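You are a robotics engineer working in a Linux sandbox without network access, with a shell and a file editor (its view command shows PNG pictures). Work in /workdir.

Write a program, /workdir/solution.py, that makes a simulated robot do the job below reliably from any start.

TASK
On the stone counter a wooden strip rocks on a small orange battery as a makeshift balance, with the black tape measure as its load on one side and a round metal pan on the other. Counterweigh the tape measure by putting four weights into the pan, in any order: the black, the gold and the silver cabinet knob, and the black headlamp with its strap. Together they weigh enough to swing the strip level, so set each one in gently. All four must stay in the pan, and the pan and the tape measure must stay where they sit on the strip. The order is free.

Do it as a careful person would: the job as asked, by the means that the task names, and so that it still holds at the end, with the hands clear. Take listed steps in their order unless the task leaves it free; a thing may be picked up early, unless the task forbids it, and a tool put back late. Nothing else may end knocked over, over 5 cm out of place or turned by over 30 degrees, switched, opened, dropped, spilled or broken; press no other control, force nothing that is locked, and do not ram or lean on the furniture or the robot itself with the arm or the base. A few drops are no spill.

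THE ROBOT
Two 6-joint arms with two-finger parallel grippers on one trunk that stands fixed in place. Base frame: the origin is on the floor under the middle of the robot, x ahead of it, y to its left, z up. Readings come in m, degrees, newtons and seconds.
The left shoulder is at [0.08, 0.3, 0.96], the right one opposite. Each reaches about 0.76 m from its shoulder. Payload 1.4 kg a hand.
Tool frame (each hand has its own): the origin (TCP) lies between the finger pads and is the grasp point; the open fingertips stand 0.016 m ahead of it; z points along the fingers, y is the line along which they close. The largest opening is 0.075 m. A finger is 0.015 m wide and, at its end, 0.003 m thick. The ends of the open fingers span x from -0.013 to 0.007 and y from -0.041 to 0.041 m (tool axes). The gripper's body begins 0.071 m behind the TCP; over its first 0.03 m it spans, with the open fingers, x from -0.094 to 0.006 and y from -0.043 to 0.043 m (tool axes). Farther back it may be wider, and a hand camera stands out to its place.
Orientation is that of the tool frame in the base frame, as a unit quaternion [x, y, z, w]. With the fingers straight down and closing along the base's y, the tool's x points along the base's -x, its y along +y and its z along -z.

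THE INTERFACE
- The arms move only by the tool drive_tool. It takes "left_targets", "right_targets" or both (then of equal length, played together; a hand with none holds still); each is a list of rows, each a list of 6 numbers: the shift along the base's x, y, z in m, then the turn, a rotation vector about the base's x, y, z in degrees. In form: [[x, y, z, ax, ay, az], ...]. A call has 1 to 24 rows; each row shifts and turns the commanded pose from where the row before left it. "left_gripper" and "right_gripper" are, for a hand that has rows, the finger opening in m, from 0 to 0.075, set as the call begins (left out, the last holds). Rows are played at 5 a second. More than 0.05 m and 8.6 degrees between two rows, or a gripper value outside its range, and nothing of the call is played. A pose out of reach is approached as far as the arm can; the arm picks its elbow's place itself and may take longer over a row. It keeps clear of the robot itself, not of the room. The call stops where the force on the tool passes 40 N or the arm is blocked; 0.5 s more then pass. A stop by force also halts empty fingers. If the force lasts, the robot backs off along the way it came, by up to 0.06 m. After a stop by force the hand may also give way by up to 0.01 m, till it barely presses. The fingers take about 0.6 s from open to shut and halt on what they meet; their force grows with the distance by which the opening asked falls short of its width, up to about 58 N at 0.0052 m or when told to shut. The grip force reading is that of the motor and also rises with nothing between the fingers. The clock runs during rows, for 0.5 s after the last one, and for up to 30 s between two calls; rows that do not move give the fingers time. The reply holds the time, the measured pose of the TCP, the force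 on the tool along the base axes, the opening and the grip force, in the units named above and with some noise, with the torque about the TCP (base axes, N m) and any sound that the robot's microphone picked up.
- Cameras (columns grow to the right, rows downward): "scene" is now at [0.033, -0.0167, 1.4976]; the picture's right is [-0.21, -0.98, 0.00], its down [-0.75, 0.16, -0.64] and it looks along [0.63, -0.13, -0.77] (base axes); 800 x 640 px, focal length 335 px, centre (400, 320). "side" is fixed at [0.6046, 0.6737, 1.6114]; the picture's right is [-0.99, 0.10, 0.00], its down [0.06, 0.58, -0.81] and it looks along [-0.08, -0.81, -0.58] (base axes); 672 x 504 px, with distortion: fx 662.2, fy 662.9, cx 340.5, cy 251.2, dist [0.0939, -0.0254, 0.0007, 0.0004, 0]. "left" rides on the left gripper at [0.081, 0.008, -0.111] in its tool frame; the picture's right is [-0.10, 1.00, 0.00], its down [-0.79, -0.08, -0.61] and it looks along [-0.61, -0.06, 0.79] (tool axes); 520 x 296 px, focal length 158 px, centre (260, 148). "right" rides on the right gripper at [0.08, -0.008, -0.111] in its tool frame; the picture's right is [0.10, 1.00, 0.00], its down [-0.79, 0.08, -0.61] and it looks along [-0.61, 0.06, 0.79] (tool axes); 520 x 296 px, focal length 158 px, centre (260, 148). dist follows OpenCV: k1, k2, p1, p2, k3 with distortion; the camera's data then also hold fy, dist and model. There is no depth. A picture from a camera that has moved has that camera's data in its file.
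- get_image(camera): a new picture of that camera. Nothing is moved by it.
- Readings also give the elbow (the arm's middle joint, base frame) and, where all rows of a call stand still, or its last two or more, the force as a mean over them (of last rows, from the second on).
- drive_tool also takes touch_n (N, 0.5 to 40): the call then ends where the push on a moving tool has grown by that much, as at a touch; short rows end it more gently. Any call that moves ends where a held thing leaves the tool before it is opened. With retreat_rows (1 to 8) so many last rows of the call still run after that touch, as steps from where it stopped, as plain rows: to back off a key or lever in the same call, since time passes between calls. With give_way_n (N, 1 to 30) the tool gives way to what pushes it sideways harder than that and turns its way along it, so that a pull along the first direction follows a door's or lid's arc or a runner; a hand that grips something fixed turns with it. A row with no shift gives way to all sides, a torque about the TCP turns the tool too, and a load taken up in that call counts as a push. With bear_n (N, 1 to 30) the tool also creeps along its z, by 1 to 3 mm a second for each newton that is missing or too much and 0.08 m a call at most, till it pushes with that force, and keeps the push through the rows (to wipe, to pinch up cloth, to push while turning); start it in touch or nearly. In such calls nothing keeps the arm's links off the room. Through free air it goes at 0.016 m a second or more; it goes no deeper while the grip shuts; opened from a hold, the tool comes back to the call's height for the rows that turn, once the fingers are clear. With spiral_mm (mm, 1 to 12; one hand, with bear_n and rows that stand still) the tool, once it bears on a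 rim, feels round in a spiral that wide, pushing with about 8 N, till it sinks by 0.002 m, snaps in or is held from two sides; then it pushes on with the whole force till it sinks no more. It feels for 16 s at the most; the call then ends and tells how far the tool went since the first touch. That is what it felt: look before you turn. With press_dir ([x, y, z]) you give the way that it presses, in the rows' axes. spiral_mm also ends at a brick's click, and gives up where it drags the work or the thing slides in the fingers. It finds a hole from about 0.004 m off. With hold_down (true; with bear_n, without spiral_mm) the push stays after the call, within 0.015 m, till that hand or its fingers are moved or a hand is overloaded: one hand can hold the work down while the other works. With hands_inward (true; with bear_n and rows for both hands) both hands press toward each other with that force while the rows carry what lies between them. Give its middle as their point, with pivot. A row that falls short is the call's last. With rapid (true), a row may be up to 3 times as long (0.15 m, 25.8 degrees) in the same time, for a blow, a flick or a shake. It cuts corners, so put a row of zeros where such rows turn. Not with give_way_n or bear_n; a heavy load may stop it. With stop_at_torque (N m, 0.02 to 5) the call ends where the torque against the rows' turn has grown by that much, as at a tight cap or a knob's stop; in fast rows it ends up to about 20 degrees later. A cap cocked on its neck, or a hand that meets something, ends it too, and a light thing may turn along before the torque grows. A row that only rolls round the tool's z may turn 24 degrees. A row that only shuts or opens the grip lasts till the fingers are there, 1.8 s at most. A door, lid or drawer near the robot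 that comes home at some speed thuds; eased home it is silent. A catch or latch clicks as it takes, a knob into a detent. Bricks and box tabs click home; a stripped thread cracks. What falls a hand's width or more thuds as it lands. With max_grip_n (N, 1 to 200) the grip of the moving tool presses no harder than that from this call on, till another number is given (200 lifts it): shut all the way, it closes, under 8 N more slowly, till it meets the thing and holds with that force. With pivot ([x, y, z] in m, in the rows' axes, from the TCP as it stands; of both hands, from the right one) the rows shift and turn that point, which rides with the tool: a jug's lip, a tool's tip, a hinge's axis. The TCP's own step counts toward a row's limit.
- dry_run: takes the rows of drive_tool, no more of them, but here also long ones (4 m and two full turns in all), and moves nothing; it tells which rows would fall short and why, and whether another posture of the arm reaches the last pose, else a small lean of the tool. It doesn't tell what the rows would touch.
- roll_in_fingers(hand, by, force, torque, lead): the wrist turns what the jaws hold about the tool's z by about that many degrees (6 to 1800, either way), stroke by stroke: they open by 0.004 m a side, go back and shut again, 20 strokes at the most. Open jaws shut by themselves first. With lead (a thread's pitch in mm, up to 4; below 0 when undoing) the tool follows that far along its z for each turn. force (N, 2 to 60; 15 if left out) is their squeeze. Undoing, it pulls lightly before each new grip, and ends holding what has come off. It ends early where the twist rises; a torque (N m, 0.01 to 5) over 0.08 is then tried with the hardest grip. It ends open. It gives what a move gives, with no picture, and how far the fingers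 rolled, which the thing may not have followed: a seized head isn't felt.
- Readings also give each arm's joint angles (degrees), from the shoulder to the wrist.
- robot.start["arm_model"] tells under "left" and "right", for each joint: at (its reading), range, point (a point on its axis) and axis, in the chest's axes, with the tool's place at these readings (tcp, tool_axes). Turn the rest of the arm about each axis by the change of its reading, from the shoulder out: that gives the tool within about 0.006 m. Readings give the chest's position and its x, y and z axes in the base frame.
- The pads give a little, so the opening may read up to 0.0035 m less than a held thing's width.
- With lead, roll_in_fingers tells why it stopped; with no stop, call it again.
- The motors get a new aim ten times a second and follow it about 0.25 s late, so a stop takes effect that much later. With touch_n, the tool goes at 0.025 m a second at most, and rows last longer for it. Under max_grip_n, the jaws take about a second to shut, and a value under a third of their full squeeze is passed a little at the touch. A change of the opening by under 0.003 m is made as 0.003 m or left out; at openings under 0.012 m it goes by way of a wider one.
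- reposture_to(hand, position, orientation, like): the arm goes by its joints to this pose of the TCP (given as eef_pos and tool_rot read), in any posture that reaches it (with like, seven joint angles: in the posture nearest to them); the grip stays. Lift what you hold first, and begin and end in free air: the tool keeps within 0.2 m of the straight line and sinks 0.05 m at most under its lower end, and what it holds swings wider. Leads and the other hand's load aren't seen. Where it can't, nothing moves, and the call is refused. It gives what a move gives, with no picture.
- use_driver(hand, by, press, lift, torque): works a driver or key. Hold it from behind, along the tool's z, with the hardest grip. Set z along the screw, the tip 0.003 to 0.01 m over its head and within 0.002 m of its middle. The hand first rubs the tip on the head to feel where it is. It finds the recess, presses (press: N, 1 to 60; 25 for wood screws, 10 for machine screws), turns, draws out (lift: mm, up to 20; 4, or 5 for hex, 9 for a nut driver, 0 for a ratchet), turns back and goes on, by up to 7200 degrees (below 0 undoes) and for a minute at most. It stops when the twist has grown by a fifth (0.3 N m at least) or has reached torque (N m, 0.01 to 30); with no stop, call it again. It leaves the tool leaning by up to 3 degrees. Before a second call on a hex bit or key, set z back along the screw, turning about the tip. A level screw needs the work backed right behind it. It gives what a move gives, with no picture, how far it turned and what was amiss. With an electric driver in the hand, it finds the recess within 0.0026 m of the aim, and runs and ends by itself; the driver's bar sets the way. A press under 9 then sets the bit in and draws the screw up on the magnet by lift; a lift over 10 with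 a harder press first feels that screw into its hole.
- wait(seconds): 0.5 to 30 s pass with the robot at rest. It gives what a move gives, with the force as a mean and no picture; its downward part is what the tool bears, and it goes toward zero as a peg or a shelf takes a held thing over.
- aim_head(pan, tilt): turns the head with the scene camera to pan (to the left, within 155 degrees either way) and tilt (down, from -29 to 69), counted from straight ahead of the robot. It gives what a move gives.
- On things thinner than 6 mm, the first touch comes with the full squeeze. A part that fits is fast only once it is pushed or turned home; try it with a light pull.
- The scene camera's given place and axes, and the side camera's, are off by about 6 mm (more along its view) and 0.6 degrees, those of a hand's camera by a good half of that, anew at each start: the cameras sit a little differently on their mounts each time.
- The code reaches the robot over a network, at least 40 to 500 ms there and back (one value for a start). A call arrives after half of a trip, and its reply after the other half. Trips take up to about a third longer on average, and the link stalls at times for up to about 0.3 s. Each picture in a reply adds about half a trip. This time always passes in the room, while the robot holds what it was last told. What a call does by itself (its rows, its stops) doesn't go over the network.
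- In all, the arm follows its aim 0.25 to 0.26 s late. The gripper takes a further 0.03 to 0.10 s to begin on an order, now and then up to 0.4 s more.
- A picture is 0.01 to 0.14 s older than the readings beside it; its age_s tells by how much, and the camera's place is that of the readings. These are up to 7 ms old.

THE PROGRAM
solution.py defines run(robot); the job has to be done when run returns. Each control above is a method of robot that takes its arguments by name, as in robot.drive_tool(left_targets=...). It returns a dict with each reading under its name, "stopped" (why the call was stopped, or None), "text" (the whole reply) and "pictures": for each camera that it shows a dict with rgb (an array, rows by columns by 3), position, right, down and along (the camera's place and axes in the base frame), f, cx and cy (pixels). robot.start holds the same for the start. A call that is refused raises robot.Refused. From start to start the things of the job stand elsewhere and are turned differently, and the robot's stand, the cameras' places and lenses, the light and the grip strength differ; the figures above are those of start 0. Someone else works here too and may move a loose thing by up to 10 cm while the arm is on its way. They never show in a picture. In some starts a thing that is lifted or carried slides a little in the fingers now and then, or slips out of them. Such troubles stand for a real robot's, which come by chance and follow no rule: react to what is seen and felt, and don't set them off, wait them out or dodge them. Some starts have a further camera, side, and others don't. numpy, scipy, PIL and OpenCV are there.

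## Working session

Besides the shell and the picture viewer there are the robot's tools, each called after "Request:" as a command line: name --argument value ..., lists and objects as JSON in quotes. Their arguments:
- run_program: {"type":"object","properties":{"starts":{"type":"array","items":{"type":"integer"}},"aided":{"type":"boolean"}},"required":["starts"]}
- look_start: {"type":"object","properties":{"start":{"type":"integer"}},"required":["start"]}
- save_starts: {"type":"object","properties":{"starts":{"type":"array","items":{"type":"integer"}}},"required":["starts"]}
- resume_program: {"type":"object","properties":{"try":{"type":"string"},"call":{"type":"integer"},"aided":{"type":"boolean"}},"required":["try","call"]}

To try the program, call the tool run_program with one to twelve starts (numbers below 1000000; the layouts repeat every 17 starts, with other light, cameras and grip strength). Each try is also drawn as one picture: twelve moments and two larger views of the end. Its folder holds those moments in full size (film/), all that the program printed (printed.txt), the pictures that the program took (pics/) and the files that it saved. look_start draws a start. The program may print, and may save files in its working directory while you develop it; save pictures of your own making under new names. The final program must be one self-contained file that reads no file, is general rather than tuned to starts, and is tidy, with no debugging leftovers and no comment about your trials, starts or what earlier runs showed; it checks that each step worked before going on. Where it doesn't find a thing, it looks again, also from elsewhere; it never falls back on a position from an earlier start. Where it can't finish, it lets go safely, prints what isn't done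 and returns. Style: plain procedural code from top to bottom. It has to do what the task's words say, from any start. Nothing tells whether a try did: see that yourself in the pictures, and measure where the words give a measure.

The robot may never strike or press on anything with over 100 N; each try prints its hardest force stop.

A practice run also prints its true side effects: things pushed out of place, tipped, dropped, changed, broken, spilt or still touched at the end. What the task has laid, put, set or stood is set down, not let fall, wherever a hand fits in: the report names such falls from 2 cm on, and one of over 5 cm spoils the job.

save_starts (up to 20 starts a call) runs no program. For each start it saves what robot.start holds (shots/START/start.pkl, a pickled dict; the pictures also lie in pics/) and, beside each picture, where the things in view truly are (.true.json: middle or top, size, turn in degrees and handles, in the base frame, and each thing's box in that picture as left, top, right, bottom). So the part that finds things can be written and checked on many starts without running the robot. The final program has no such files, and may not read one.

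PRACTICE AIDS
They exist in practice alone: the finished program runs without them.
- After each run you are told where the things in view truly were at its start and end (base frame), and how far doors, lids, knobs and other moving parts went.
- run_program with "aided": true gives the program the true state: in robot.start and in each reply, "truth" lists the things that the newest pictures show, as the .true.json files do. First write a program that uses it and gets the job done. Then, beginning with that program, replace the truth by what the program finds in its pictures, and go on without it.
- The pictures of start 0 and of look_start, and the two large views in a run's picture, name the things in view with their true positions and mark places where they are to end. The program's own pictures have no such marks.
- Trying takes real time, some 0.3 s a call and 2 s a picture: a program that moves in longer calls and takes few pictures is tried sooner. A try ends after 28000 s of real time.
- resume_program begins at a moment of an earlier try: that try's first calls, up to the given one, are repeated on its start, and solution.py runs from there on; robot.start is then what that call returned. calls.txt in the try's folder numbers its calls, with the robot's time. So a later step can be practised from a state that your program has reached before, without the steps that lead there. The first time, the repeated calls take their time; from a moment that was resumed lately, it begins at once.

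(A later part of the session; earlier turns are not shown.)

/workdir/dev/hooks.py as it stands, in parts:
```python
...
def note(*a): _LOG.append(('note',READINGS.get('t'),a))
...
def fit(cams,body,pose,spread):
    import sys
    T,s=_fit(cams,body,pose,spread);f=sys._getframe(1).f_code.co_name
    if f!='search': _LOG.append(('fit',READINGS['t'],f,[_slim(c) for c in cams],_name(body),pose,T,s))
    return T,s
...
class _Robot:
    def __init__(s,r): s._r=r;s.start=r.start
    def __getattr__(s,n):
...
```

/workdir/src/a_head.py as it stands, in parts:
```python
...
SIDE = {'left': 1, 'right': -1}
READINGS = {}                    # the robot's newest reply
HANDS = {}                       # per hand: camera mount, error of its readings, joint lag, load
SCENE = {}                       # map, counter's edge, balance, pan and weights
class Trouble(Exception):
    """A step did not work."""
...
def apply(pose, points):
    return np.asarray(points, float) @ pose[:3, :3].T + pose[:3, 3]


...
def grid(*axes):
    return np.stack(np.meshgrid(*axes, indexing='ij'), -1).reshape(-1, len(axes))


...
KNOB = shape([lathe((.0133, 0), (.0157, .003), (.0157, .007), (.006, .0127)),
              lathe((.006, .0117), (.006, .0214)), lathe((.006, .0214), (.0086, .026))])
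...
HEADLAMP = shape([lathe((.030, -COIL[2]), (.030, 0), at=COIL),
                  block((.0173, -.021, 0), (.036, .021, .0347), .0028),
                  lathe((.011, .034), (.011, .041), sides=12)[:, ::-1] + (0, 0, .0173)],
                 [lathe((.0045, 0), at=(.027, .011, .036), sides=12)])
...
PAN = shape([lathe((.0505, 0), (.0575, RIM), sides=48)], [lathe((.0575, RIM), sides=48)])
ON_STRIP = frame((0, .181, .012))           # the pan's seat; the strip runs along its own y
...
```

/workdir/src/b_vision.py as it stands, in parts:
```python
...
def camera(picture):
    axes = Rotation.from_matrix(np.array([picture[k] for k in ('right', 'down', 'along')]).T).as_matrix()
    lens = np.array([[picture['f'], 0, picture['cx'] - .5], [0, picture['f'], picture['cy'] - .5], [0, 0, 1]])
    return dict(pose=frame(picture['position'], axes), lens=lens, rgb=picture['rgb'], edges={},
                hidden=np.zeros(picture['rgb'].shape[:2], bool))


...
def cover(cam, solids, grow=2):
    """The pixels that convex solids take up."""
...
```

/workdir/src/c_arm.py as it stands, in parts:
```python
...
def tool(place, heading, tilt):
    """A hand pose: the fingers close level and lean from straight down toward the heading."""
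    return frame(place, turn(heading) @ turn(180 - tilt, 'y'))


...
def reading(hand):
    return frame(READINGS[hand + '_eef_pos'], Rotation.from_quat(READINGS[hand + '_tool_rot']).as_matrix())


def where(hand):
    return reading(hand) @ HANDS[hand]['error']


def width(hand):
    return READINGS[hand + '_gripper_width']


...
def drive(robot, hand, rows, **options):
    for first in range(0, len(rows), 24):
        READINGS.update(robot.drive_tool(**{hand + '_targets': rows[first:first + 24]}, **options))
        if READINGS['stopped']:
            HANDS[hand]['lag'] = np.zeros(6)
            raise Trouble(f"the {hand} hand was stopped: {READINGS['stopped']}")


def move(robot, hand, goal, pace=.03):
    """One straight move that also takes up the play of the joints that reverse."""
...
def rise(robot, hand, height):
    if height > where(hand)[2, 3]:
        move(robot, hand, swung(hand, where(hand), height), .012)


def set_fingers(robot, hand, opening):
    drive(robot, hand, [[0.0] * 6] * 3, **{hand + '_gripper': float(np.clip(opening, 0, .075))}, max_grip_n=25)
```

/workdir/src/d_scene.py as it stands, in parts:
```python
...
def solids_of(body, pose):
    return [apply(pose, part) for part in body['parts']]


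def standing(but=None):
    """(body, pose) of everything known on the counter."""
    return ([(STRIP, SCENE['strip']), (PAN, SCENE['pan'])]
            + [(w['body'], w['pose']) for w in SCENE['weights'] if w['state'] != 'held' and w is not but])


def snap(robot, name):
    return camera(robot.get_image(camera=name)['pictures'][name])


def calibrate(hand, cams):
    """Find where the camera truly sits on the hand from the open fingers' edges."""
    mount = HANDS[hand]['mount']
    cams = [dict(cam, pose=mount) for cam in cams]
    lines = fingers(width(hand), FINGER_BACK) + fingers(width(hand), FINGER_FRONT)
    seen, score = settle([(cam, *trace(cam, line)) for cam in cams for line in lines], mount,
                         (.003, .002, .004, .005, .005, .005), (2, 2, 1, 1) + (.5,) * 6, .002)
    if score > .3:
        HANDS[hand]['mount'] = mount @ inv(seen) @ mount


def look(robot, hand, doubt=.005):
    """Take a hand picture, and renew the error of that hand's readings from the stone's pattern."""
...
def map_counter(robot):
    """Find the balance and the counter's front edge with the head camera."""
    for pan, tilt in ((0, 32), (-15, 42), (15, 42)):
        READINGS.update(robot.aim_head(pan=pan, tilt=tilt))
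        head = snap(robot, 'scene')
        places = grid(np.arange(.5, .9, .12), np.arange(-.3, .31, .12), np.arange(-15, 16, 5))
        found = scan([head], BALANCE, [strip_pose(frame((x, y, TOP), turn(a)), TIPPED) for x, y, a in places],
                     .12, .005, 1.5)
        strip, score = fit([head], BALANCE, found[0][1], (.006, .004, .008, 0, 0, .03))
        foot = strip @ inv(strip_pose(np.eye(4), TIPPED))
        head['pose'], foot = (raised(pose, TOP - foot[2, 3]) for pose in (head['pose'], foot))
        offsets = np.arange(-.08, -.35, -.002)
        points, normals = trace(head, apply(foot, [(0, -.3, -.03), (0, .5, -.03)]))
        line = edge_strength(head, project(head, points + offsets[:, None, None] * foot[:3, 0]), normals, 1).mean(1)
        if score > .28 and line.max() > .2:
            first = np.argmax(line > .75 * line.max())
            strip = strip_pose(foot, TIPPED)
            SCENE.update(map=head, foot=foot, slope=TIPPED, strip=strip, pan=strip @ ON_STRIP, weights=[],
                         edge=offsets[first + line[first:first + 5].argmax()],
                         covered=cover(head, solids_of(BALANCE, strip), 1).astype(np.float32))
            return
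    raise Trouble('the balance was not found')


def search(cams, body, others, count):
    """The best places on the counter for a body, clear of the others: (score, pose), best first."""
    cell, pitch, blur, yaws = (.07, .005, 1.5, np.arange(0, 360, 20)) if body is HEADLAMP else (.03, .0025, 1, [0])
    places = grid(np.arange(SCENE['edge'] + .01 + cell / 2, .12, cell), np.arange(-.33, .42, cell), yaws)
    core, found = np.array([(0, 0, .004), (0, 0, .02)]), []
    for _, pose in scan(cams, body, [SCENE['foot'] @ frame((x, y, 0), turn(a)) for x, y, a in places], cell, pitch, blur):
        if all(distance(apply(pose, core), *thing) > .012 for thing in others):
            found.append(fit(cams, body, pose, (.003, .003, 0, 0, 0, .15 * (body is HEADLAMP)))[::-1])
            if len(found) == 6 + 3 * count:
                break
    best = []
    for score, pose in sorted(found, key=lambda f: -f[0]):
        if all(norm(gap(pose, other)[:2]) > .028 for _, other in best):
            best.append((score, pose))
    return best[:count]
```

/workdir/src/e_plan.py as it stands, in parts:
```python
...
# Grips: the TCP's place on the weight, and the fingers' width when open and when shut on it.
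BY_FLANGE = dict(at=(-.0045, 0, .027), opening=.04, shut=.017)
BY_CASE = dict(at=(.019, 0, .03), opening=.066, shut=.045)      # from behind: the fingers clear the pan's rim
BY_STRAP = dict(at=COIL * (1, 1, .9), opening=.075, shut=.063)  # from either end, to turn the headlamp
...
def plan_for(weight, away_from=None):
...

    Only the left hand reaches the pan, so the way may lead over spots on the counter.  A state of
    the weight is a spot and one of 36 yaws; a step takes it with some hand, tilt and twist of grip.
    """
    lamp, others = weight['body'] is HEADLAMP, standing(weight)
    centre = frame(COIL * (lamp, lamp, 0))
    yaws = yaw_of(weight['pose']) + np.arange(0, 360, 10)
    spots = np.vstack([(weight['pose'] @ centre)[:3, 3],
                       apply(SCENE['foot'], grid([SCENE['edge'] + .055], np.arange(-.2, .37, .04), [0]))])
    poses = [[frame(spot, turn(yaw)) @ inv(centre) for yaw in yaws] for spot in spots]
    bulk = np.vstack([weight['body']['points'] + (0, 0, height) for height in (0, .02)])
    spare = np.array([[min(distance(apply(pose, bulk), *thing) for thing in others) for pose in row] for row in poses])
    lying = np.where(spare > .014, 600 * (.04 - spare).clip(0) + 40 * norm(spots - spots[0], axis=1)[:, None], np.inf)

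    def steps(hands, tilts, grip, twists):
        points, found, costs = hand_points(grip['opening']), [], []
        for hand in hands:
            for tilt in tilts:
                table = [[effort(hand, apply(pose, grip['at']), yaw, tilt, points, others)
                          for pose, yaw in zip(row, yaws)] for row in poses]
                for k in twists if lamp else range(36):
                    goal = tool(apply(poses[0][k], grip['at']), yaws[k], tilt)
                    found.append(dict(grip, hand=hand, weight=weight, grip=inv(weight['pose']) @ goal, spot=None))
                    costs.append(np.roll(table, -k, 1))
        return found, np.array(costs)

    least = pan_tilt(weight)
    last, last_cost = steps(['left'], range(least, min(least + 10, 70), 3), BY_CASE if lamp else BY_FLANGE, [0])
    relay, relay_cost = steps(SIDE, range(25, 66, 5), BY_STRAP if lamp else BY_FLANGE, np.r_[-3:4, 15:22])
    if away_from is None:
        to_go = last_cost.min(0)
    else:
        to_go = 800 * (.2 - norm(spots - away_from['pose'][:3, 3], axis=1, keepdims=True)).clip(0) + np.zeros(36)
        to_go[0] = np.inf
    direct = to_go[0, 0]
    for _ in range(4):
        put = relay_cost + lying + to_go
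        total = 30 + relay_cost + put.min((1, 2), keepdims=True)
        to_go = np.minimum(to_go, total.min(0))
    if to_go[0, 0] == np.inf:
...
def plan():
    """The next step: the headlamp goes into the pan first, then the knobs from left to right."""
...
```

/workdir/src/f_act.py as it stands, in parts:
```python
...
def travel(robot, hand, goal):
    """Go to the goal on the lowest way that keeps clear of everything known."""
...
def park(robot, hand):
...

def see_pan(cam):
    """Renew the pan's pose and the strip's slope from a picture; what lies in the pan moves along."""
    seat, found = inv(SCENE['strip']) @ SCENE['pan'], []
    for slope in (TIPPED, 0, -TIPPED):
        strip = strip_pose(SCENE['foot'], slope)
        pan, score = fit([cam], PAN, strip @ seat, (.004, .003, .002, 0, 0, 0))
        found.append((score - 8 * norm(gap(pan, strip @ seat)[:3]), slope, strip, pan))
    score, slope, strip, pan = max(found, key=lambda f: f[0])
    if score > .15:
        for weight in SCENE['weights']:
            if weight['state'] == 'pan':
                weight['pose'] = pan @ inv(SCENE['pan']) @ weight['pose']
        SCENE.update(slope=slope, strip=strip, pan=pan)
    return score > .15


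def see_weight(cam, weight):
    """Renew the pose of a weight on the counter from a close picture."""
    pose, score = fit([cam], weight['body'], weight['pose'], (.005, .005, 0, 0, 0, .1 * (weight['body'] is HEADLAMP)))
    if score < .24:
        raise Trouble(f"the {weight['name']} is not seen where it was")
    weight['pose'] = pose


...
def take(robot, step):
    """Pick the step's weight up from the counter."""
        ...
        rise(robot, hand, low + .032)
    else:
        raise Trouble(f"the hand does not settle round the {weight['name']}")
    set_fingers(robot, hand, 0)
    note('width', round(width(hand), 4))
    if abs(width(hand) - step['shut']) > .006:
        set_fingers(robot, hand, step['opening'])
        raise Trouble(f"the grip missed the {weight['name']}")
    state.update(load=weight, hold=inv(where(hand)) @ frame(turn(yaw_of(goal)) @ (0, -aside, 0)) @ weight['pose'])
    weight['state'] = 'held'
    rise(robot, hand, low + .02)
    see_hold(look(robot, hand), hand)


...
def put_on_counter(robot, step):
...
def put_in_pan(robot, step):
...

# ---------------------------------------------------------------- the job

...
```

View /workdir/v/a.png

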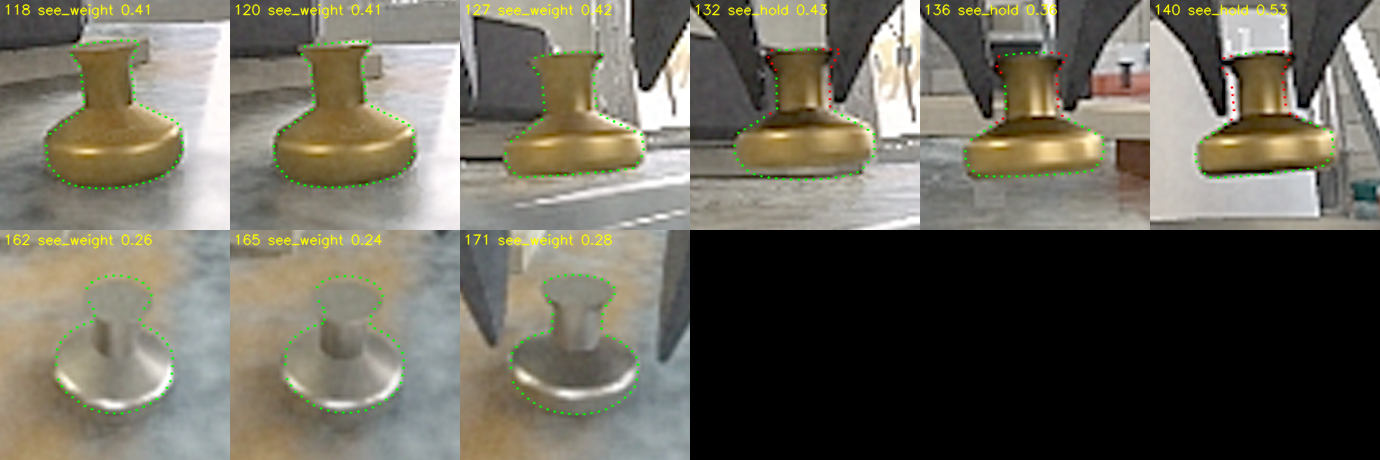

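```bash
cd /workdir; python3 - <<'E'
p='src/e_plan.py';s=open(p).read()
s=s.replace("at=(-.0045, 0, .027)","at=(-.0045, 0, .0285)")
s=s.replace("grid([SCENE['edge'] + .055], np.arange(-.2, .37, .04), [0]))])","grid(SCENE['edge'] + np.array([.042, .062]), np.arange(-.2, .37, .05), [0]))])")
s=s.replace('''    lying = np.where(spare > .014, 600 * (.04 - spare).clip(0) + 40 * norm(spots - spots[0], axis=1)[:, None], np.inf)
''','''    inland = (inv(SCENE['foot']) @ np.array(poses))[..., 0, 3] - SCENE['edge']
    lying = np.where((spare > .014) & (inland > .033), 40 * norm(spots - spots[0], axis=1, keepdims=True)
                     + 600 * (.04 - spare).clip(0) + 700 * (.06 - inland).clip(0), np.inf)
''')
s=s.replace('''    relay, relay_cost = steps(SIDE, range(25, 66, 5), BY_STRAP if lamp else BY_FLANGE, np.r_[-3:4, 15:22])
    if away_from is None:
        to_go = last_cost.min(0)
''','''    if away_from is None and last_cost[:, 0, 0].min() < 65:
        return last[last_cost[:, 0, 0].argmin()]
    relay, relay_cost = steps(SIDE, range(30 if lamp else 45, 66, 5), BY_STRAP if lamp else BY_FLANGE, np.r_[-3:4, 15:22])
    if away_from is None:
        to_go = last_cost.min(0)
''')
open(p,'w').write(s)

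p='src/c_arm.py';s=open(p).read()
s=s.replace('''        if READINGS['stopped']:
            HANDS[hand]['lag'] = np.zeros(6)
            raise Trouble(f"the {hand} hand was stopped: {READINGS['stopped']}")
''','''        if READINGS['stopped']:
            HANDS[hand]['lag'] = np.zeros(6)
            raise Trouble(f"the {hand} hand was stopped: {READINGS['stopped']}")
        if HANDS[hand]['load'] and width(hand) < HANDS[hand]['step']['shut'] - .008:
            raise Trouble(f"the {HANDS[hand]['load']['name']} slipped out")
''')
open(p,'w').write(s)

p='src/d_scene.py';s=open(p).read()
s=s.replace('''    for score, pose in sorted(found, key=lambda f: -f[0]):
''','''    found = [(score - .05 * sum(norm(pose[:3, 3] - place) < .012 for place in SCENE['mistaken']), pose)
             for score, pose in found]
    for score, pose in sorted(found, key=lambda f: -f[0]):
''')
s=s.replace("pan=strip @ ON_STRIP, weights=[],","pan=strip @ ON_STRIP,\n                         weights=[], mistaken=[],")
open(p,'w').write(s)

p='src/f_act.py';s=open(p).read()
s=s.replace('''    if score < .24:
''','''    if score < (.19 if weight['body'] is KNOB else .23):
        SCENE['mistaken'].append(weight['pose'][:3, 3])
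''')
s=s.replace("state.update(load=weight, hold=","state.update(load=weight, step=step,\n                 hold=")
s=s[:s.index('# ---------------------------------------------------------------- the job')]
open(p,'w').write(s)
E
cat > src/g_job.py <<'E'
# ---------------------------------------------------------------- the job

def prepare(robot):
    """Get the arms out of the head camera's way and map the counter."""
    for hand in SIDE:
        if hand not in HANDS:
            mount = inv(reading(hand)) @ camera(robot.start['pictures'][hand])['pose']
            HANDS[hand] = dict(mount=mount, calibrated=False, error=np.eye(4), lag=np.zeros(6), load=None)
            move(robot, hand, tool(reading(hand)[:3, 3] * (1, 1, 0) + (-.03, 0, .97), 0, 0))
        park(robot, hand)
    map_counter(robot)


def free_hands(robot):
    """Put back what is still held, and park both hands."""
    READINGS.update(robot.wait(seconds=1.5))
    for hand, state in HANDS.items():
        if state['load'] and width(hand) < state['step']['shut'] - .008:
            state['load']['state'], state['load'] = 'lost', None
        if state['load']:
            rise(robot, hand, where(hand)[2, 3] + .02)
            put_on_counter(robot, dict(state['step'], spot=state['load']['pose']))
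        if where(hand)[0, 3] > .4:
            rise(robot, hand, where(hand)[2, 3] + .05)
        park(robot, hand)


def survey(robot, attempt):
    """Find the weights that are not in the pan; each attempt looks from somewhat elsewhere."""
    SCENE['weights'] = [w for w in SCENE['weights'] if w['state'] == 'pan']
    SCENE['map'] = dict(snap(robot, 'scene'), pose=SCENE['map']['pose'])
    cams, aside = [SCENE['map']], (0, .05, -.05)[attempt % 3]
    for hand, along, heading in (('right', -.15, 10), ('left', .17, -22)):
        park(robot, 'right')
        set_fingers(robot, hand, .075)
        travel(robot, hand, tool(apply(SCENE['foot'], (-.2, along + aside, .15)), heading, 35))
        if not HANDS[hand]['calibrated']:
            calibrate(hand, [camera(robot.start['pictures'][hand]), snap(robot, hand)])
        cams.append(look(robot, hand, .012))
    see_pan([SCENE['map'], cams[-1]])
    for name, body, count, least in (('headlamp', HEADLAMP, 1, .22), ('knob', KNOB, 3, .17)):
        count -= sum(w['body'] is body for w in SCENE['weights'])
        for score, pose in search(cams, body, standing(), count) if count else []:
            note('found', name, round(score, 2), pose)
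            if score > least:
                SCENE['weights'].append(dict(name=name, body=body, pose=pose, state='counter'))
    SCENE['covered'] = cover(SCENE['map'], [s for thing in standing() for s in solids_of(*thing)], 1).astype(np.float32)


def fill_pan(robot):
    if not any(w['body'] is HEADLAMP for w in SCENE['weights']):
        raise Trouble('the headlamp was not found')
    for _ in range(12):
        if any(w['state'] == 'counter' for w in SCENE['weights']):
            step = plan()
            note('step', step['hand'], step['weight']['name'], 'pan' if step['spot'] is None else 'relay')
            park(robot, 'left' if step['hand'] == 'right' else 'right')
            take(robot, step)
            if step['spot'] is None:
                put_in_pan(robot, step)
            else:
                put_on_counter(robot, step)


def run(robot):
    READINGS.update(robot.start)
    for attempt in range(8):
        try:
            if SCENE:
                free_hands(robot)
            else:
                prepare(robot)
            survey(robot, attempt)
            fill_pan(robot)
            free_hands(robot)
            see_pan([dict(snap(robot, 'scene'), pose=SCENE['map']['pose'])])
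            if SCENE['slope'] == 0:
                print('Done.')
                return
            raise Trouble('the strip is not level')
        except (Trouble, robot.Refused) as trouble:
            note('TROUBLE', str(trouble))
            print(f"{READINGS['t']:.0f} {trouble}")
E
python3 - <<'E'
p='/workdir/src/f_act.py';s=open(p).read()
s=s.replace("def see_pan(cam):","def see_pan(cams):").replace("fit([cam], PAN,","fit(cams, PAN,").replace("see_pan(cam)","see_pan([cam])")
open(p,'w').write(s)
p='/workdir/src/d_scene.py';s=open(p).read()
s=s.replace("        HANDS[hand]['mount'] = mount @ inv(seen) @ mount","        HANDS[hand].update(mount=mount @ inv(seen) @ mount, calibrated=True)")
s=s.replace("if w['state'] != 'held' and w is not but]","if w['state'] in ('counter', 'pan') and w is not but]")
open(p,'w').write(s)
p='/workdir/dev/hooks.py';s=open(p).read()
s=s.replace("s.start=r.start","s.start=r.start;s.Refused=r.Refused")
open(p,'w').write(s)
E
dev/build.sh dev/hooks.py; (python3 dev/t19.py 1 9 3 > /tmp/a.txt &  python3 dev/t19.py 0 12 16 >/tmp/b.txt; wait; cat /tmp/a.txt /tmp/b.txt)
```

```text
980 solution.py
1 17s Lh h-30 t45 r14 b62>y0.26 h60 yaw-90 | Lh h-60 t35 r14 b44>y0.32 h20 yaw-10 | Lh h-10 t55 r22 b85 | Lk h-30 t53 r21 b69 | Lk h-40 t62 r22 b45 | Rk h10 t45 r20 b91>y-0.08 h20 | Lk h-40 t53 r21 b49
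9 16s Rh h45 t50 r13 b55>y0.01 h65 yaw-85 | Lh h-55 t45 r14 b50>y0.01 h-5 yaw-35 | Lh h-35 t57 r23 b71 | Lk h-40 t56 r19 b42 | Lk h-30 t65 r20 b28 | Rk h-10 t45 r20 b85>y-0.08 h20 | Lk h-40 t56 r21 b55
3 8s Rh h71 t40 r14 b44>y0.02 h-9 yaw11 | Lh h11 t47 r21 b57 | Lk h-40 t46 r20 b64 | Lk h-30 t52 r15 b40 | Lk h-50 t55 r17 b37
0 4s Lh h22 t67 r24 b53 | Lk h-40 t65 r22 b62 | Lk h-40 t68 r23 b40 | Rk h-0 t45 r20 b68>y-0.08 h20 | Lk h-30 t65 r22 b52
12 14s Lh h-23 t55 r15 b45>y0.16 h47 yaw-103 | Lh h-73 t50 r13 b35>y0.27 h17 yaw-13 | Lh h-13 t67 r16 b85 | Lk h-30 t68 r12 b30 | Rk h10 t45 r20 b54>y-0.08 h20 | Lk h-30 t65 r22 b52 | Rk h-0 t45 r20 b72>y-0.08 h20 | Lk h-30 t65 r22 b52
16 16s Rh h54 t50 r13 b40>y-0.04 h64 yaw-86 | Lh h-56 t55 r14 b46>y-0.04 h-6 yaw-36 | Lh h-36 t67 r16 b58 | Rk h10 t45 r20 b43>y-0.08 h20 | Lk h-30 t65 r22 b52 | Rk h10 t45 r20 b75>y-0.08 h20 | Lk h-30 t65 r22 b52 | Rk h-0 t45 r20 b62>y-0.08 h20 | Lk h-30 t65 r22 b52
```

Request:
run_program --starts '[17,18,19,21,22,29]' --aided true

```text
start 17: the program ran to its end; ended at 346 s after 188 calls; force stops 0; side effects: none; picture: runs/013_start17/film.png
truly, at the start (base frame, m): cabinet knob middle [0.583, -0.084, 0.928], turned 121.0 degrees; drain pan middle [0.71, 0.1, 0.98], turned -90.0 degrees; cabinet knob middle [0.599, -0.151, 0.928], turned -164.0 degrees; cabinet knob middle [0.61, -0.317, 0.928], turned -93.0 degrees; headlamp middle [0.588, 0.037, 0.933], turned 112.0 degrees; tape measure middle [0.71, -0.24, 0.953], turned -90.0 degrees; nine volt battery middle [0.71, -0.08, 0.923], turned 0.0 degrees; marked trim strip middle [0.71, -0.081, 0.939], turned -90.0 degrees; cap nut middle [0.781, 0.314, 0.919], turned -90.0 degrees
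truly, at the end (base frame, m): cabinet knob middle [0.711, 0.126, 0.989], turned 144.0 degrees; drain pan middle [0.711, 0.102, 0.968], turned -90.0 degrees; cabinet knob middle [0.702, 0.086, 0.988], turned -142.0 degrees; cabinet knob middle [0.681, 0.114, 0.989], turned -61.0 degrees; headlamp middle [0.709, 0.103, 0.968], turned 71.0 degrees; tape measure middle [0.71, -0.239, 0.962], turned -90.0 degrees
truly, parts that move: pliers handle turns from 0 (shut) to 30 (open) degrees: 0 at the start, 0 to 0 on the way, 0 at the end
Done.

start 18: the program ran to its end; ended at 399 s after 176 calls; force stops 0; side effects: headlamp on the floor; picture: runs/013_start18/film.png
truly, at the start (base frame, m): cabinet knob middle [0.554, -0.011, 0.928], turned -96.0 degrees; drain pan middle [0.66, 0.15, 0.98], turned -90.0 degrees; cabinet knob middle [0.551, -0.161, 0.928], turned 13.0 degrees; cabinet knob middle [0.529, -0.237, 0.928], turned -32.0 degrees; headlamp middle [0.557, 0.06, 0.933], turned -90.0 degrees; tape measure middle [0.66, -0.19, 0.953], turned -90.0 degrees; nine volt battery middle [0.66, -0.03, 0.923], turned 0.0 degrees; marked trim strip middle [0.66, -0.031, 0.939], turned -90.0 degrees; lamp bracket middle [0.801, 0.326, 0.935], turned -70.0 degrees
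truly, at the end (base frame, m): cabinet knob middle [0.554, -0.011, 0.928], turned -96.0 degrees; drain pan middle [0.66, 0.15, 0.98], turned -90.0 degrees; cabinet knob middle [0.551, -0.161, 0.928], turned 13.0 degrees; cabinet knob middle [0.529, -0.237, 0.928], turned -32.0 degrees; headlamp middle [-0.024, 0.337, 0.018], turned 86.0 degrees; tape measure middle [0.66, -0.19, 0.953], turned -90.0 degrees; marked trim strip middle [0.66, -0.031, 0.939], turned -90.0 degrees; nine volt battery middle [0.66, -0.03, 0.923], turned 0.0 degrees; cap nut middle [0.722, 0.387, 0.919], turned -90.0 degrees; lamp bracket middle [0.801, 0.326, 0.935], turned -70.0 degrees; pendant lamp middle [0.8, 0.106, 1.662], turned -90.0 degrees
80 the left hand does not come down
214 the left hand does not come down
234 the headlamp was not found
267 the headlamp was not found
301 the headlamp was not found
334 the headlamp was not found
366 the headlamp was not found
399 the headlamp was not found

start 19: the program ran to its end; ended at 229 s after 129 calls; force stops 0; side effects: none; picture: runs/013_start19/film.png
truly, at the start (base frame, m): cabinet knob middle [0.541, 0.031, 0.928], turned 28.0 degrees; drain pan middle [0.66, 0.2, 0.98], turned -90.0 degrees; cabinet knob middle [0.557, -0.032, 0.928], turned 137.0 degrees; cabinet knob middle [0.582, -0.136, 0.928], turned -177.0 degrees; headlamp middle [0.554, 0.128, 0.933], turned 3.0 degrees; tape measure middle [0.66, -0.14, 0.953], turned -90.0 degrees; nine volt battery middle [0.66, 0.02, 0.923], turned 0.0 degrees; marked trim strip middle [0.66, 0.019, 0.939], turned -90.0 degrees; lamp bracket middle [0.801, 0.376, 0.935], turned -70.0 degrees
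truly, at the end (base frame, m): cabinet knob middle [0.658, 0.226, 0.989], turned 48.0 degrees; drain pan middle [0.661, 0.203, 0.968], turned -90.0 degrees; cabinet knob middle [0.651, 0.185, 0.988], turned 157.0 degrees; cabinet knob middle [0.63, 0.209, 0.989], turned -158.0 degrees; headlamp middle [0.656, 0.203, 0.968], turned 78.0 degrees; tape measure middle [0.66, -0.139, 0.962], turned -90.0 degrees
Done.

start 21: the program ran to its end; ended at 716 s after 399 calls; force stops 0; side effects: none; picture: runs/013_start21/film.png
truly, at the start (base frame, m): cabinet knob middle [0.531, -0.039, 0.928], turned 35.0 degrees; drain pan middle [0.61, 0.15, 0.98], turned -90.0 degrees; cabinet knob middle [0.519, -0.146, 0.928], turned -37.0 degrees; cabinet knob middle [0.541, -0.215, 0.928], turned -93.0 degrees; headlamp middle [0.507, 0.06, 0.933], turned -90.0 degrees; tape measure middle [0.61, -0.19, 0.953], turned -90.0 degrees; lamp bracket middle [0.751, 0.326, 0.935], turned -70.0 degrees; nine volt battery middle [0.61, -0.03, 0.923], turned 0.0 degrees; marked trim strip middle [0.61, -0.031, 0.939], turned -90.0 degrees
truly, at the end (base frame, m): cabinet knob middle [0.611, 0.174, 1.002], turned 62.0 degrees; drain pan middle [0.61, 0.15, 0.98], turned -90.0 degrees; cabinet knob middle [0.599, 0.132, 0.999], turned -9.0 degrees; cabinet knob middle [0.541, -0.215, 0.928], turned -93.0 degrees; headlamp middle [0.607, 0.152, 0.98], turned 73.0 degrees; tape measure middle [0.61, -0.19, 0.953], turned -90.0 degrees; marked trim strip middle [0.61, -0.031, 0.939], turned -90.0 degrees; nine volt battery middle [0.61, -0.03, 0.923], turned 0.0 degrees; pliers middle [0.93, -0.323, 0.922], turned 110.0 degrees; cap nut middle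 [0.672, 0.387, 0.919], turned -90.0 degrees; pliers handle middle [0.956, -0.326, 0.922], turned to 0.0 degrees (shut 0.0, open 30.0)
truly, parts that move: pliers handle turns from 0 (shut) to 30 (open) degrees: 0 at the start, 0 to 0 on the way, 0 at the end
265 the hand does not settle round the knob
337 the hand does not settle round the knob
409 the hand does not settle round the knob
480 the hand does not settle round the knob
528 the knob is not seen where it was
604 the hand does not settle round the knob
640 the knob is not seen where it was
716 the hand does not settle round the knob

start 22: the program ran to its end; ended at 465 s after 258 calls; force stops 0; side effects: none; picture: runs/013_start22/film.png
truly, at the start (base frame, m): cabinet knob middle [0.583, -0.075, 0.928], turned 63.0 degrees; drain pan middle [0.66, 0.15, 0.98], turned -90.0 degrees; cabinet knob middle [0.542, -0.134, 0.928], turned -33.0 degrees; cabinet knob middle [0.568, -0.265, 0.928], turned 146.0 degrees; headlamp middle [0.54, 0.086, 0.933], turned -80.0 degrees; tape measure middle [0.66, -0.19, 0.953], turned -90.0 degrees; nine volt battery middle [0.66, -0.03, 0.923], turned 0.0 degrees; marked trim strip middle [0.66, -0.031, 0.939], turned -90.0 degrees; lamp bracket middle [0.801, 0.326, 0.935], turned -70.0 degrees
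truly, at the end (base frame, m): cabinet knob middle [0.657, 0.167, 1.002], turned 79.0 degrees; drain pan middle [0.663, 0.148, 0.98], turned -88.0 degrees; cabinet knob middle [0.656, 0.13, 0.999], turned -5.0 degrees; cabinet knob middle [0.559, -0.079, 0.928], turned 166.0 degrees; headlamp middle [0.659, 0.149, 0.979], turned 79.0 degrees; tape measure middle [0.66, -0.19, 0.953], turned -90.0 degrees; marked trim strip middle [0.66, -0.031, 0.939], turned -90.0 degrees; nine volt battery middle [0.66, -0.03, 0.923], turned 0.0 degrees; cap nut middle [0.722, 0.387, 0.919], turned -90.0 degrees; lamp bracket middle [0.801, 0.326, 0.935], turned -70.0 degrees; pendant lamp middle [0.8, 0.106, 1.662], turned -90.0 degrees
truly, parts that move: pliers handle turns from 0 (shut) to 30 (open) degrees: 0 at the start, 0 to 0 on the way, 0 at the end
280 the knob is not seen where it was
301 there is no room to take the knob
337 the strip is not level
353 there is no room to take the knob
380 there is no room to take the knob
418 the knob is not seen where it was
438 there is no room to take the knob
465 there is no room to take the knob

start 29: the program ran to its end; ended at 567 s after 262 calls; force stops 0; side effects: none; picture: runs/013_start29/film.png
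truly, at the start (base frame, m): cabinet knob middle [0.634, -0.125, 0.928], turned 15.0 degrees; drain pan middle [0.71, 0.1, 0.98], turned -90.0 degrees; cabinet knob middle [0.634, -0.189, 0.928], turned 74.0 degrees; cabinet knob middle [0.599, -0.309, 0.928], turned 13.0 degrees; headlamp middle [0.618, 0.002, 0.933], turned -83.0 degrees; tape measure middle [0.71, -0.24, 0.953], turned -90.0 degrees; cap nut middle [0.772, 0.337, 0.919], turned -90.0 degrees; nine volt battery middle [0.71, -0.08, 0.923], turned 0.0 degrees; marked trim strip middle [0.71, -0.081, 0.939], turned -90.0 degrees; cap nut middle [0.781, 0.314, 0.919], turned -90.0 degrees
truly, at the end (base frame, m): cabinet knob middle [0.634, -0.125, 0.928], turned 15.0 degrees; drain pan middle [0.71, 0.1, 0.98], turned -90.0 degrees; cabinet knob middle [0.634, -0.189, 0.928], turned 74.0 degrees; cabinet knob middle [0.599, -0.309, 0.928], turned 13.0 degrees; headlamp middle [0.621, 0.269, 0.933], turned 89.0 degrees; tape measure middle [0.71, -0.24, 0.953], turned -90.0 degrees; cap nut middle [0.781, 0.314, 0.919], turned -90.0 degrees; cap nut middle [0.772, 0.337, 0.919], turned -90.0 degrees; lamp bracket middle [0.851, 0.276, 0.935], turned -70.0 degrees; marked trim strip middle [0.71, -0.081, 0.939], turned -90.0 degrees; nine volt battery middle [0.71, -0.08, 0.923], turned 0.0 degrees; pendant lamp middle [0.85, 0.056, 1.662], turned -90.0 degrees
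86 the headlamp is not seen where it was
191 the headlamp is not seen where it was
242 the left hand does not find its place over the counter
288 the headlamp is not seen where it was
343 the left hand was stopped: stopped in row 3 (left hand): the held thing left the tool; the commanded pose is now the measured one
366 the headlamp was not found
470 the headlamp is not seen where it was
566 the headlamp is not seen where it was
```

```bash
cd /workdir; python3 dev/rep.py 013_start18 40 82 "look fit note text truth move" | cut -c1-140; echo ...; python3 dev/rep.py 013_start18 190 225 "look fit note text truth move" | cut -c1-140
```

```text
49     move l [549 68 994] [-0.0 2.8 0.6] [1.6, -0.5, 1.4]
49 look l 212 [1.4 -1.2 3.2 0.2 -0.6 0.1] at [551 66 997] h-29 t46 w75.1
49   fit see_weight HEADLAMP 0.33 [25.5 -15.9 0.0 -0.0 0.0 4.2]
52     move l [576 50 973] [0.6 0.6 3.3] [-11.2, 6.1, -3.7]
52 look l 282 [-2.1 2.1 -2.8 -0.3 0.5 0.0] at [574 52 971] h-25 t43 w75.1
52   fit see_weight HEADLAMP 0.34 [0.3 0.0 0.0 -0.0 0.0 0.4]
54     move l [577 50 968] [0.4 0.4 -2.8] [-11.1, 5.3, -3.4]
56     move l [577 49 954] [0.7 -0.9 4.2] [-2.2, 1.6, 0.5]
57     move l [578 48 943] [0.6 -0.6 -0.4] [-1.9, 1.8, 0.4]
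58     move l [577 49 936] [-1.0 0.2 -2.3] [-4.8, 2.0, -1.2]
58 look l 352 [-0.4 0.8 -2.6 -0.0 0.1 0.0] at [576 50 933] h-24 t40 w75.1
58   fit see_weight HEADLAMP 0.40 [0.5 -0.5 0.0 0.0 -0.0 -1.4]
58 NOTE miss [ 0.5 -0.6  4.9]
62 NOTE width 0.0648
63     move l [574 50 950] [-3.2 1.1 -7.8] [4.3, -1.8, -1.8]
63 look l 326 [-0.2 0.2 -0.1 0.1 0.0 0.1] at [574 50 950] h-24 t41 w64.8
63   fit see_hold HEADLAMP 0.45 [-1.7 1.5 0.2 1.5 0.8 -2.0]
67     move l [573 51 1034] [3.1 -1.3 2.3] [-5.7, 3.6, -5.4]
71     move l [539 276 1042] [-5.7 -1.3 11.2] [2.7, -2.4, 0.6]
73     move l [551 276 948] [1.7 -1.0 -7.9] [-10.8, 3.3, -3.5]
73 look l 29 [-1.2 -3.3 4.8 2.2 2.2 0.5] at [550 272 953] h65 t42 w64.8
73   fit see_hold HEADLAMP 0.42 [-1.7 -1.1 0.6 -1.0 0.1 0.2]
76     move l [551 279 953] [0.9 0.7 -0.1] [7.0, -1.9, -1.6]
77     move l [551 280 943] [0.9 0.7 2.9] [-8.2, 0.2, -0.3]
78     move l [551 280 943] [0.3 -0.4 7.1] [-1.0, 0.1, 3.4]
79     move l [551 280 943] [0.4 -0.0 6.9] [-5.8, 0.8, 3.3]
80     move l [551 280 943] [0.1 -0.0 6.8] [-3.3, -0.6, 6.2]
80 NOTE TROUBLE the left hand does not come down
...
192     move l [550 278 1002] [2.2 -0.6 9.2] [-7.9, 2.6, -4.5]
192 look l 261 [-26.3 21.7 -6.4 -4.4 -4.8 0.9] at [523 300 996] h66 t33 w75.1
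192   fit see_weight HEADLAMP 0.29 [1.6 -3.2 0.0 0.0 -0.0 -1.8]
195     move l [547 276 956] [-2.3 0.8 -14.2] [9.3, -0.6, 2.2]
195 look l 328 [12.0 -2.6 12.2 -0.5 -4.0 0.2] at [559 273 968] h64 t32 w75.1
195   fit see_weight HEADLAMP 0.27 [-0.3 -2.5 0.0 -0.0 0.0 2.9]
198     move l [565 271 983] [15.3 -1.5 15.4] [-4.0, 0.7, 2.2]
200     move l [546 273 959] [-4.4 0.7 -12.0] [-13.5, 2.4, -4.1]
201     move l [548 273 960] [-2.2 0.4 -5.4] [-0.7, -0.1, -0.1]
202     move l [548 273 960] [-2.5 0.4 -5.3] [-5.2, 1.2, -1.5]
202     move l [548 273 958] [-1.9 0.2 -6.7] [7.1, -1.3, 0.7]
204     move l [546 273 954] [-4.3 0.8 -10.7] [-2.8, -0.4, -0.9]
204     move l [546 273 954] [-4.3 0.8 -10.7] [-3.6, 0.9, -1.9]
206     move l [547 273 963] [-2.8 0.7 -2.5] [3.3, -0.8, 1.9]
207     move l [546 273 955] [-0.9 -0.1 7.4] [-9.7, 1.5, 0.0]
208     move l [546 273 955] [0.3 0.1 11.1] [2.0, -0.8, 6.7]
209     move l [546 273 954] [0.1 0.0 10.7] [-1.9, -0.1, 9.0]
210     move l [544 274 950] [-2.2 0.4 6.7] [-1.6, -2.0, 11.6]
212     move l [546 273 954] [2.9 -0.6 12.4] [-4.6, -0.9, 13.7]
213     move l [546 273 953] [0.1 -0.2 10.2] [-6.0, -1.3, 20.6]
214     move l [546 273 953] [0.5 -0.0 10.0] [-10.7, 0.5, 18.5]
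214 NOTE TROUBLE the left hand does not come down
218     move l [544 273 953] [-0.5 -0.1 -50.3] [0.5, -2.9, 9.0]
221.0 TEXT None ['heard: thud']
221     move l [289 492 977] [-4.3 3.2 -32.2] [3.5, 0.9, -1.3]
```

```bash
cd /workdir; ls runs/013_start18 runs/013_start18/pics | head -70 | tr '\n' ' '; sed -n 24,34p runs/013_start18/calls.txt | cut -c1-400; python3 dev/rep.py 013_start18 82 190 "look fit note text" | cut -c1-140
```

```text
runs/013_start18: calls.txt film film.png log.pkl pics printed.txt solution.py  runs/013_start18/pics: 000_left.json 000_left.png 000_right.json 000_right.png 000_scene.json 000_scene.png 000_side.json 000_side.png 007_scene.json 007_scene.png 008_scene.json 008_scene.png 011_right.json 011_right.png 012_right.json 012_right.png 018_left.json 018_left.png 019_left.json 019_left.png 023_left.json 023_left.png 025_left.json 025_left.png 032_left.json 032_left.png 036_left.json 036_left.png 041_left.json 041_left.png 055_left.json 055_left.png 064_left.json 064_left.png 068_scene.json 068_scene.png 071_right.json 071_right.png 076_left.json 076_left.png 080_left.json 080_left.png 082_left.json 082_left.png 089_left.json 089_left.png 093_left.json 093_left.png 098_left.json 098_left.png 100_left.json 100_left.png 110_left.json 110_left.png 114_left.json 114_left.png 116_left.json 116_left.png 138_scene.json 138_scene.png 24 56.9 s drive_tool
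25 58.0 s drive_tool
26 58.2 s get_image
27 61.7 s drive_tool
28 63.3 s drive_tool
29 63.6 s get_image
30 67.1 s drive_tool
31 70.8 s drive_tool
32 72.6 s drive_tool
33 72.9 s get_image
34 75.6 s drive_tool
91 look l 321 [3.2 -0.9 -3.4 -2.4 2.0 -0.6] at [582 47 959] h-23 t43 w64.8
91   fit see_hold HEADLAMP 0.45 [0.2 0.1 -0.1 0.2 -0.3 -1.0]
101 look l 289 [0.8 0.6 1.5 -0.0 0.2 -0.0] at [582 47 978] h-21 t45 w74.8
101   fit see_weight HEADLAMP 0.35 [2.1 0.3 0.0 -0.0 0.0 0.9]
112 look r 244 [-0.0 -0.3 -0.6 -0.1 0.2 -0.0] at [446 -123 1059] h10 t34 w75.1
121 look l 341 [1.0 -0.1 -1.4 0.4 -0.6 0.1] at [447 197 1058] h-22 t35 w74.8
121   fit see_pan PAN 0.42 [0.4 0.2 -0.5 0.0 0.0 0.0]
121   fit see_pan PAN 0.27 [6.6 -1.4 6.0 0.0 0.0 0.0]
121   fit see_pan PAN 0.07 [-1.3 3.9 -3.7 0.0 0.0 0.0]
121 NOTE found headlamp 0.31 [564.7 48.7 915.0 -0.0 0.0 -176.0]
121 NOTE found knob 0.5 [538.8 -6.5 915.0 0.0 -0.0 0.0]
121 NOTE found knob 0.46 [535.8 -156.5 915.0 0.0 -0.0 0.0]
121 NOTE found knob 0.36 [516.1 -233.8 915.0 0.0 -0.0 0.0]
121 NOTE step left headlamp relay
139 look l 367 [-1.5 8.6 4.2 -2.4 1.3 -0.7] at [578 57 1002] h13 t53 w74.8
139   fit see_weight HEADLAMP 0.34 [0.3 -0.1 0.0 0.0 -0.0 -1.6]
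142 look l 441 [0.5 1.3 -1.3 -0.2 -0.1 0.3] at [578 51 967] h13 t52 w74.8
142   fit see_weight HEADLAMP 0.33 [0.1 -1.5 0.0 0.0 -0.0 -2.6]
149 look l 251 [-0.5 -1.1 -1.7 0.2 -0.2 -0.1] at [578 44 934] h10 t50 w74.8
149   fit see_weight HEADLAMP 0.32 [0.9 -0.4 0.0 -0.0 -0.0 -1.0]
149 NOTE miss [1.  1.7 3.7]
153 NOTE width 0.0643
154 look l 396 [-0.3 -1.4 -0.0 0.0 -0.0 -0.1] at [576 44 950] h9 t51 w64.0
154   fit see_hold HEADLAMP 0.50 [-3.7 -1.1 -1.1 0.8 3.8 2.5]
164 look l 14 [0.0 0.0 0.0 0.0 0.0 0.0] at [553 275 954] h-78 t55 w64.0
167 look l 242 [-18.9 -9.5 2.6 1.2 -5.6 0.9] at [534 266 979] h-77 t56 w64.0
167   fit see_hold HEADLAMP 0.51 [0.6 -1.1 0.9 0.3 -2.1 -1.8]
179 look l 296 [-1.3 -2.1 -4.3 -0.0 -0.1 -0.2] at [549 274 967] h-76 t53 w75.1
179   fit see_weight HEADLAMP 0.31 [-1.9 2.9 0.0 -0.0 0.0 1.4]
179 NOTE step left headlamp relay
```

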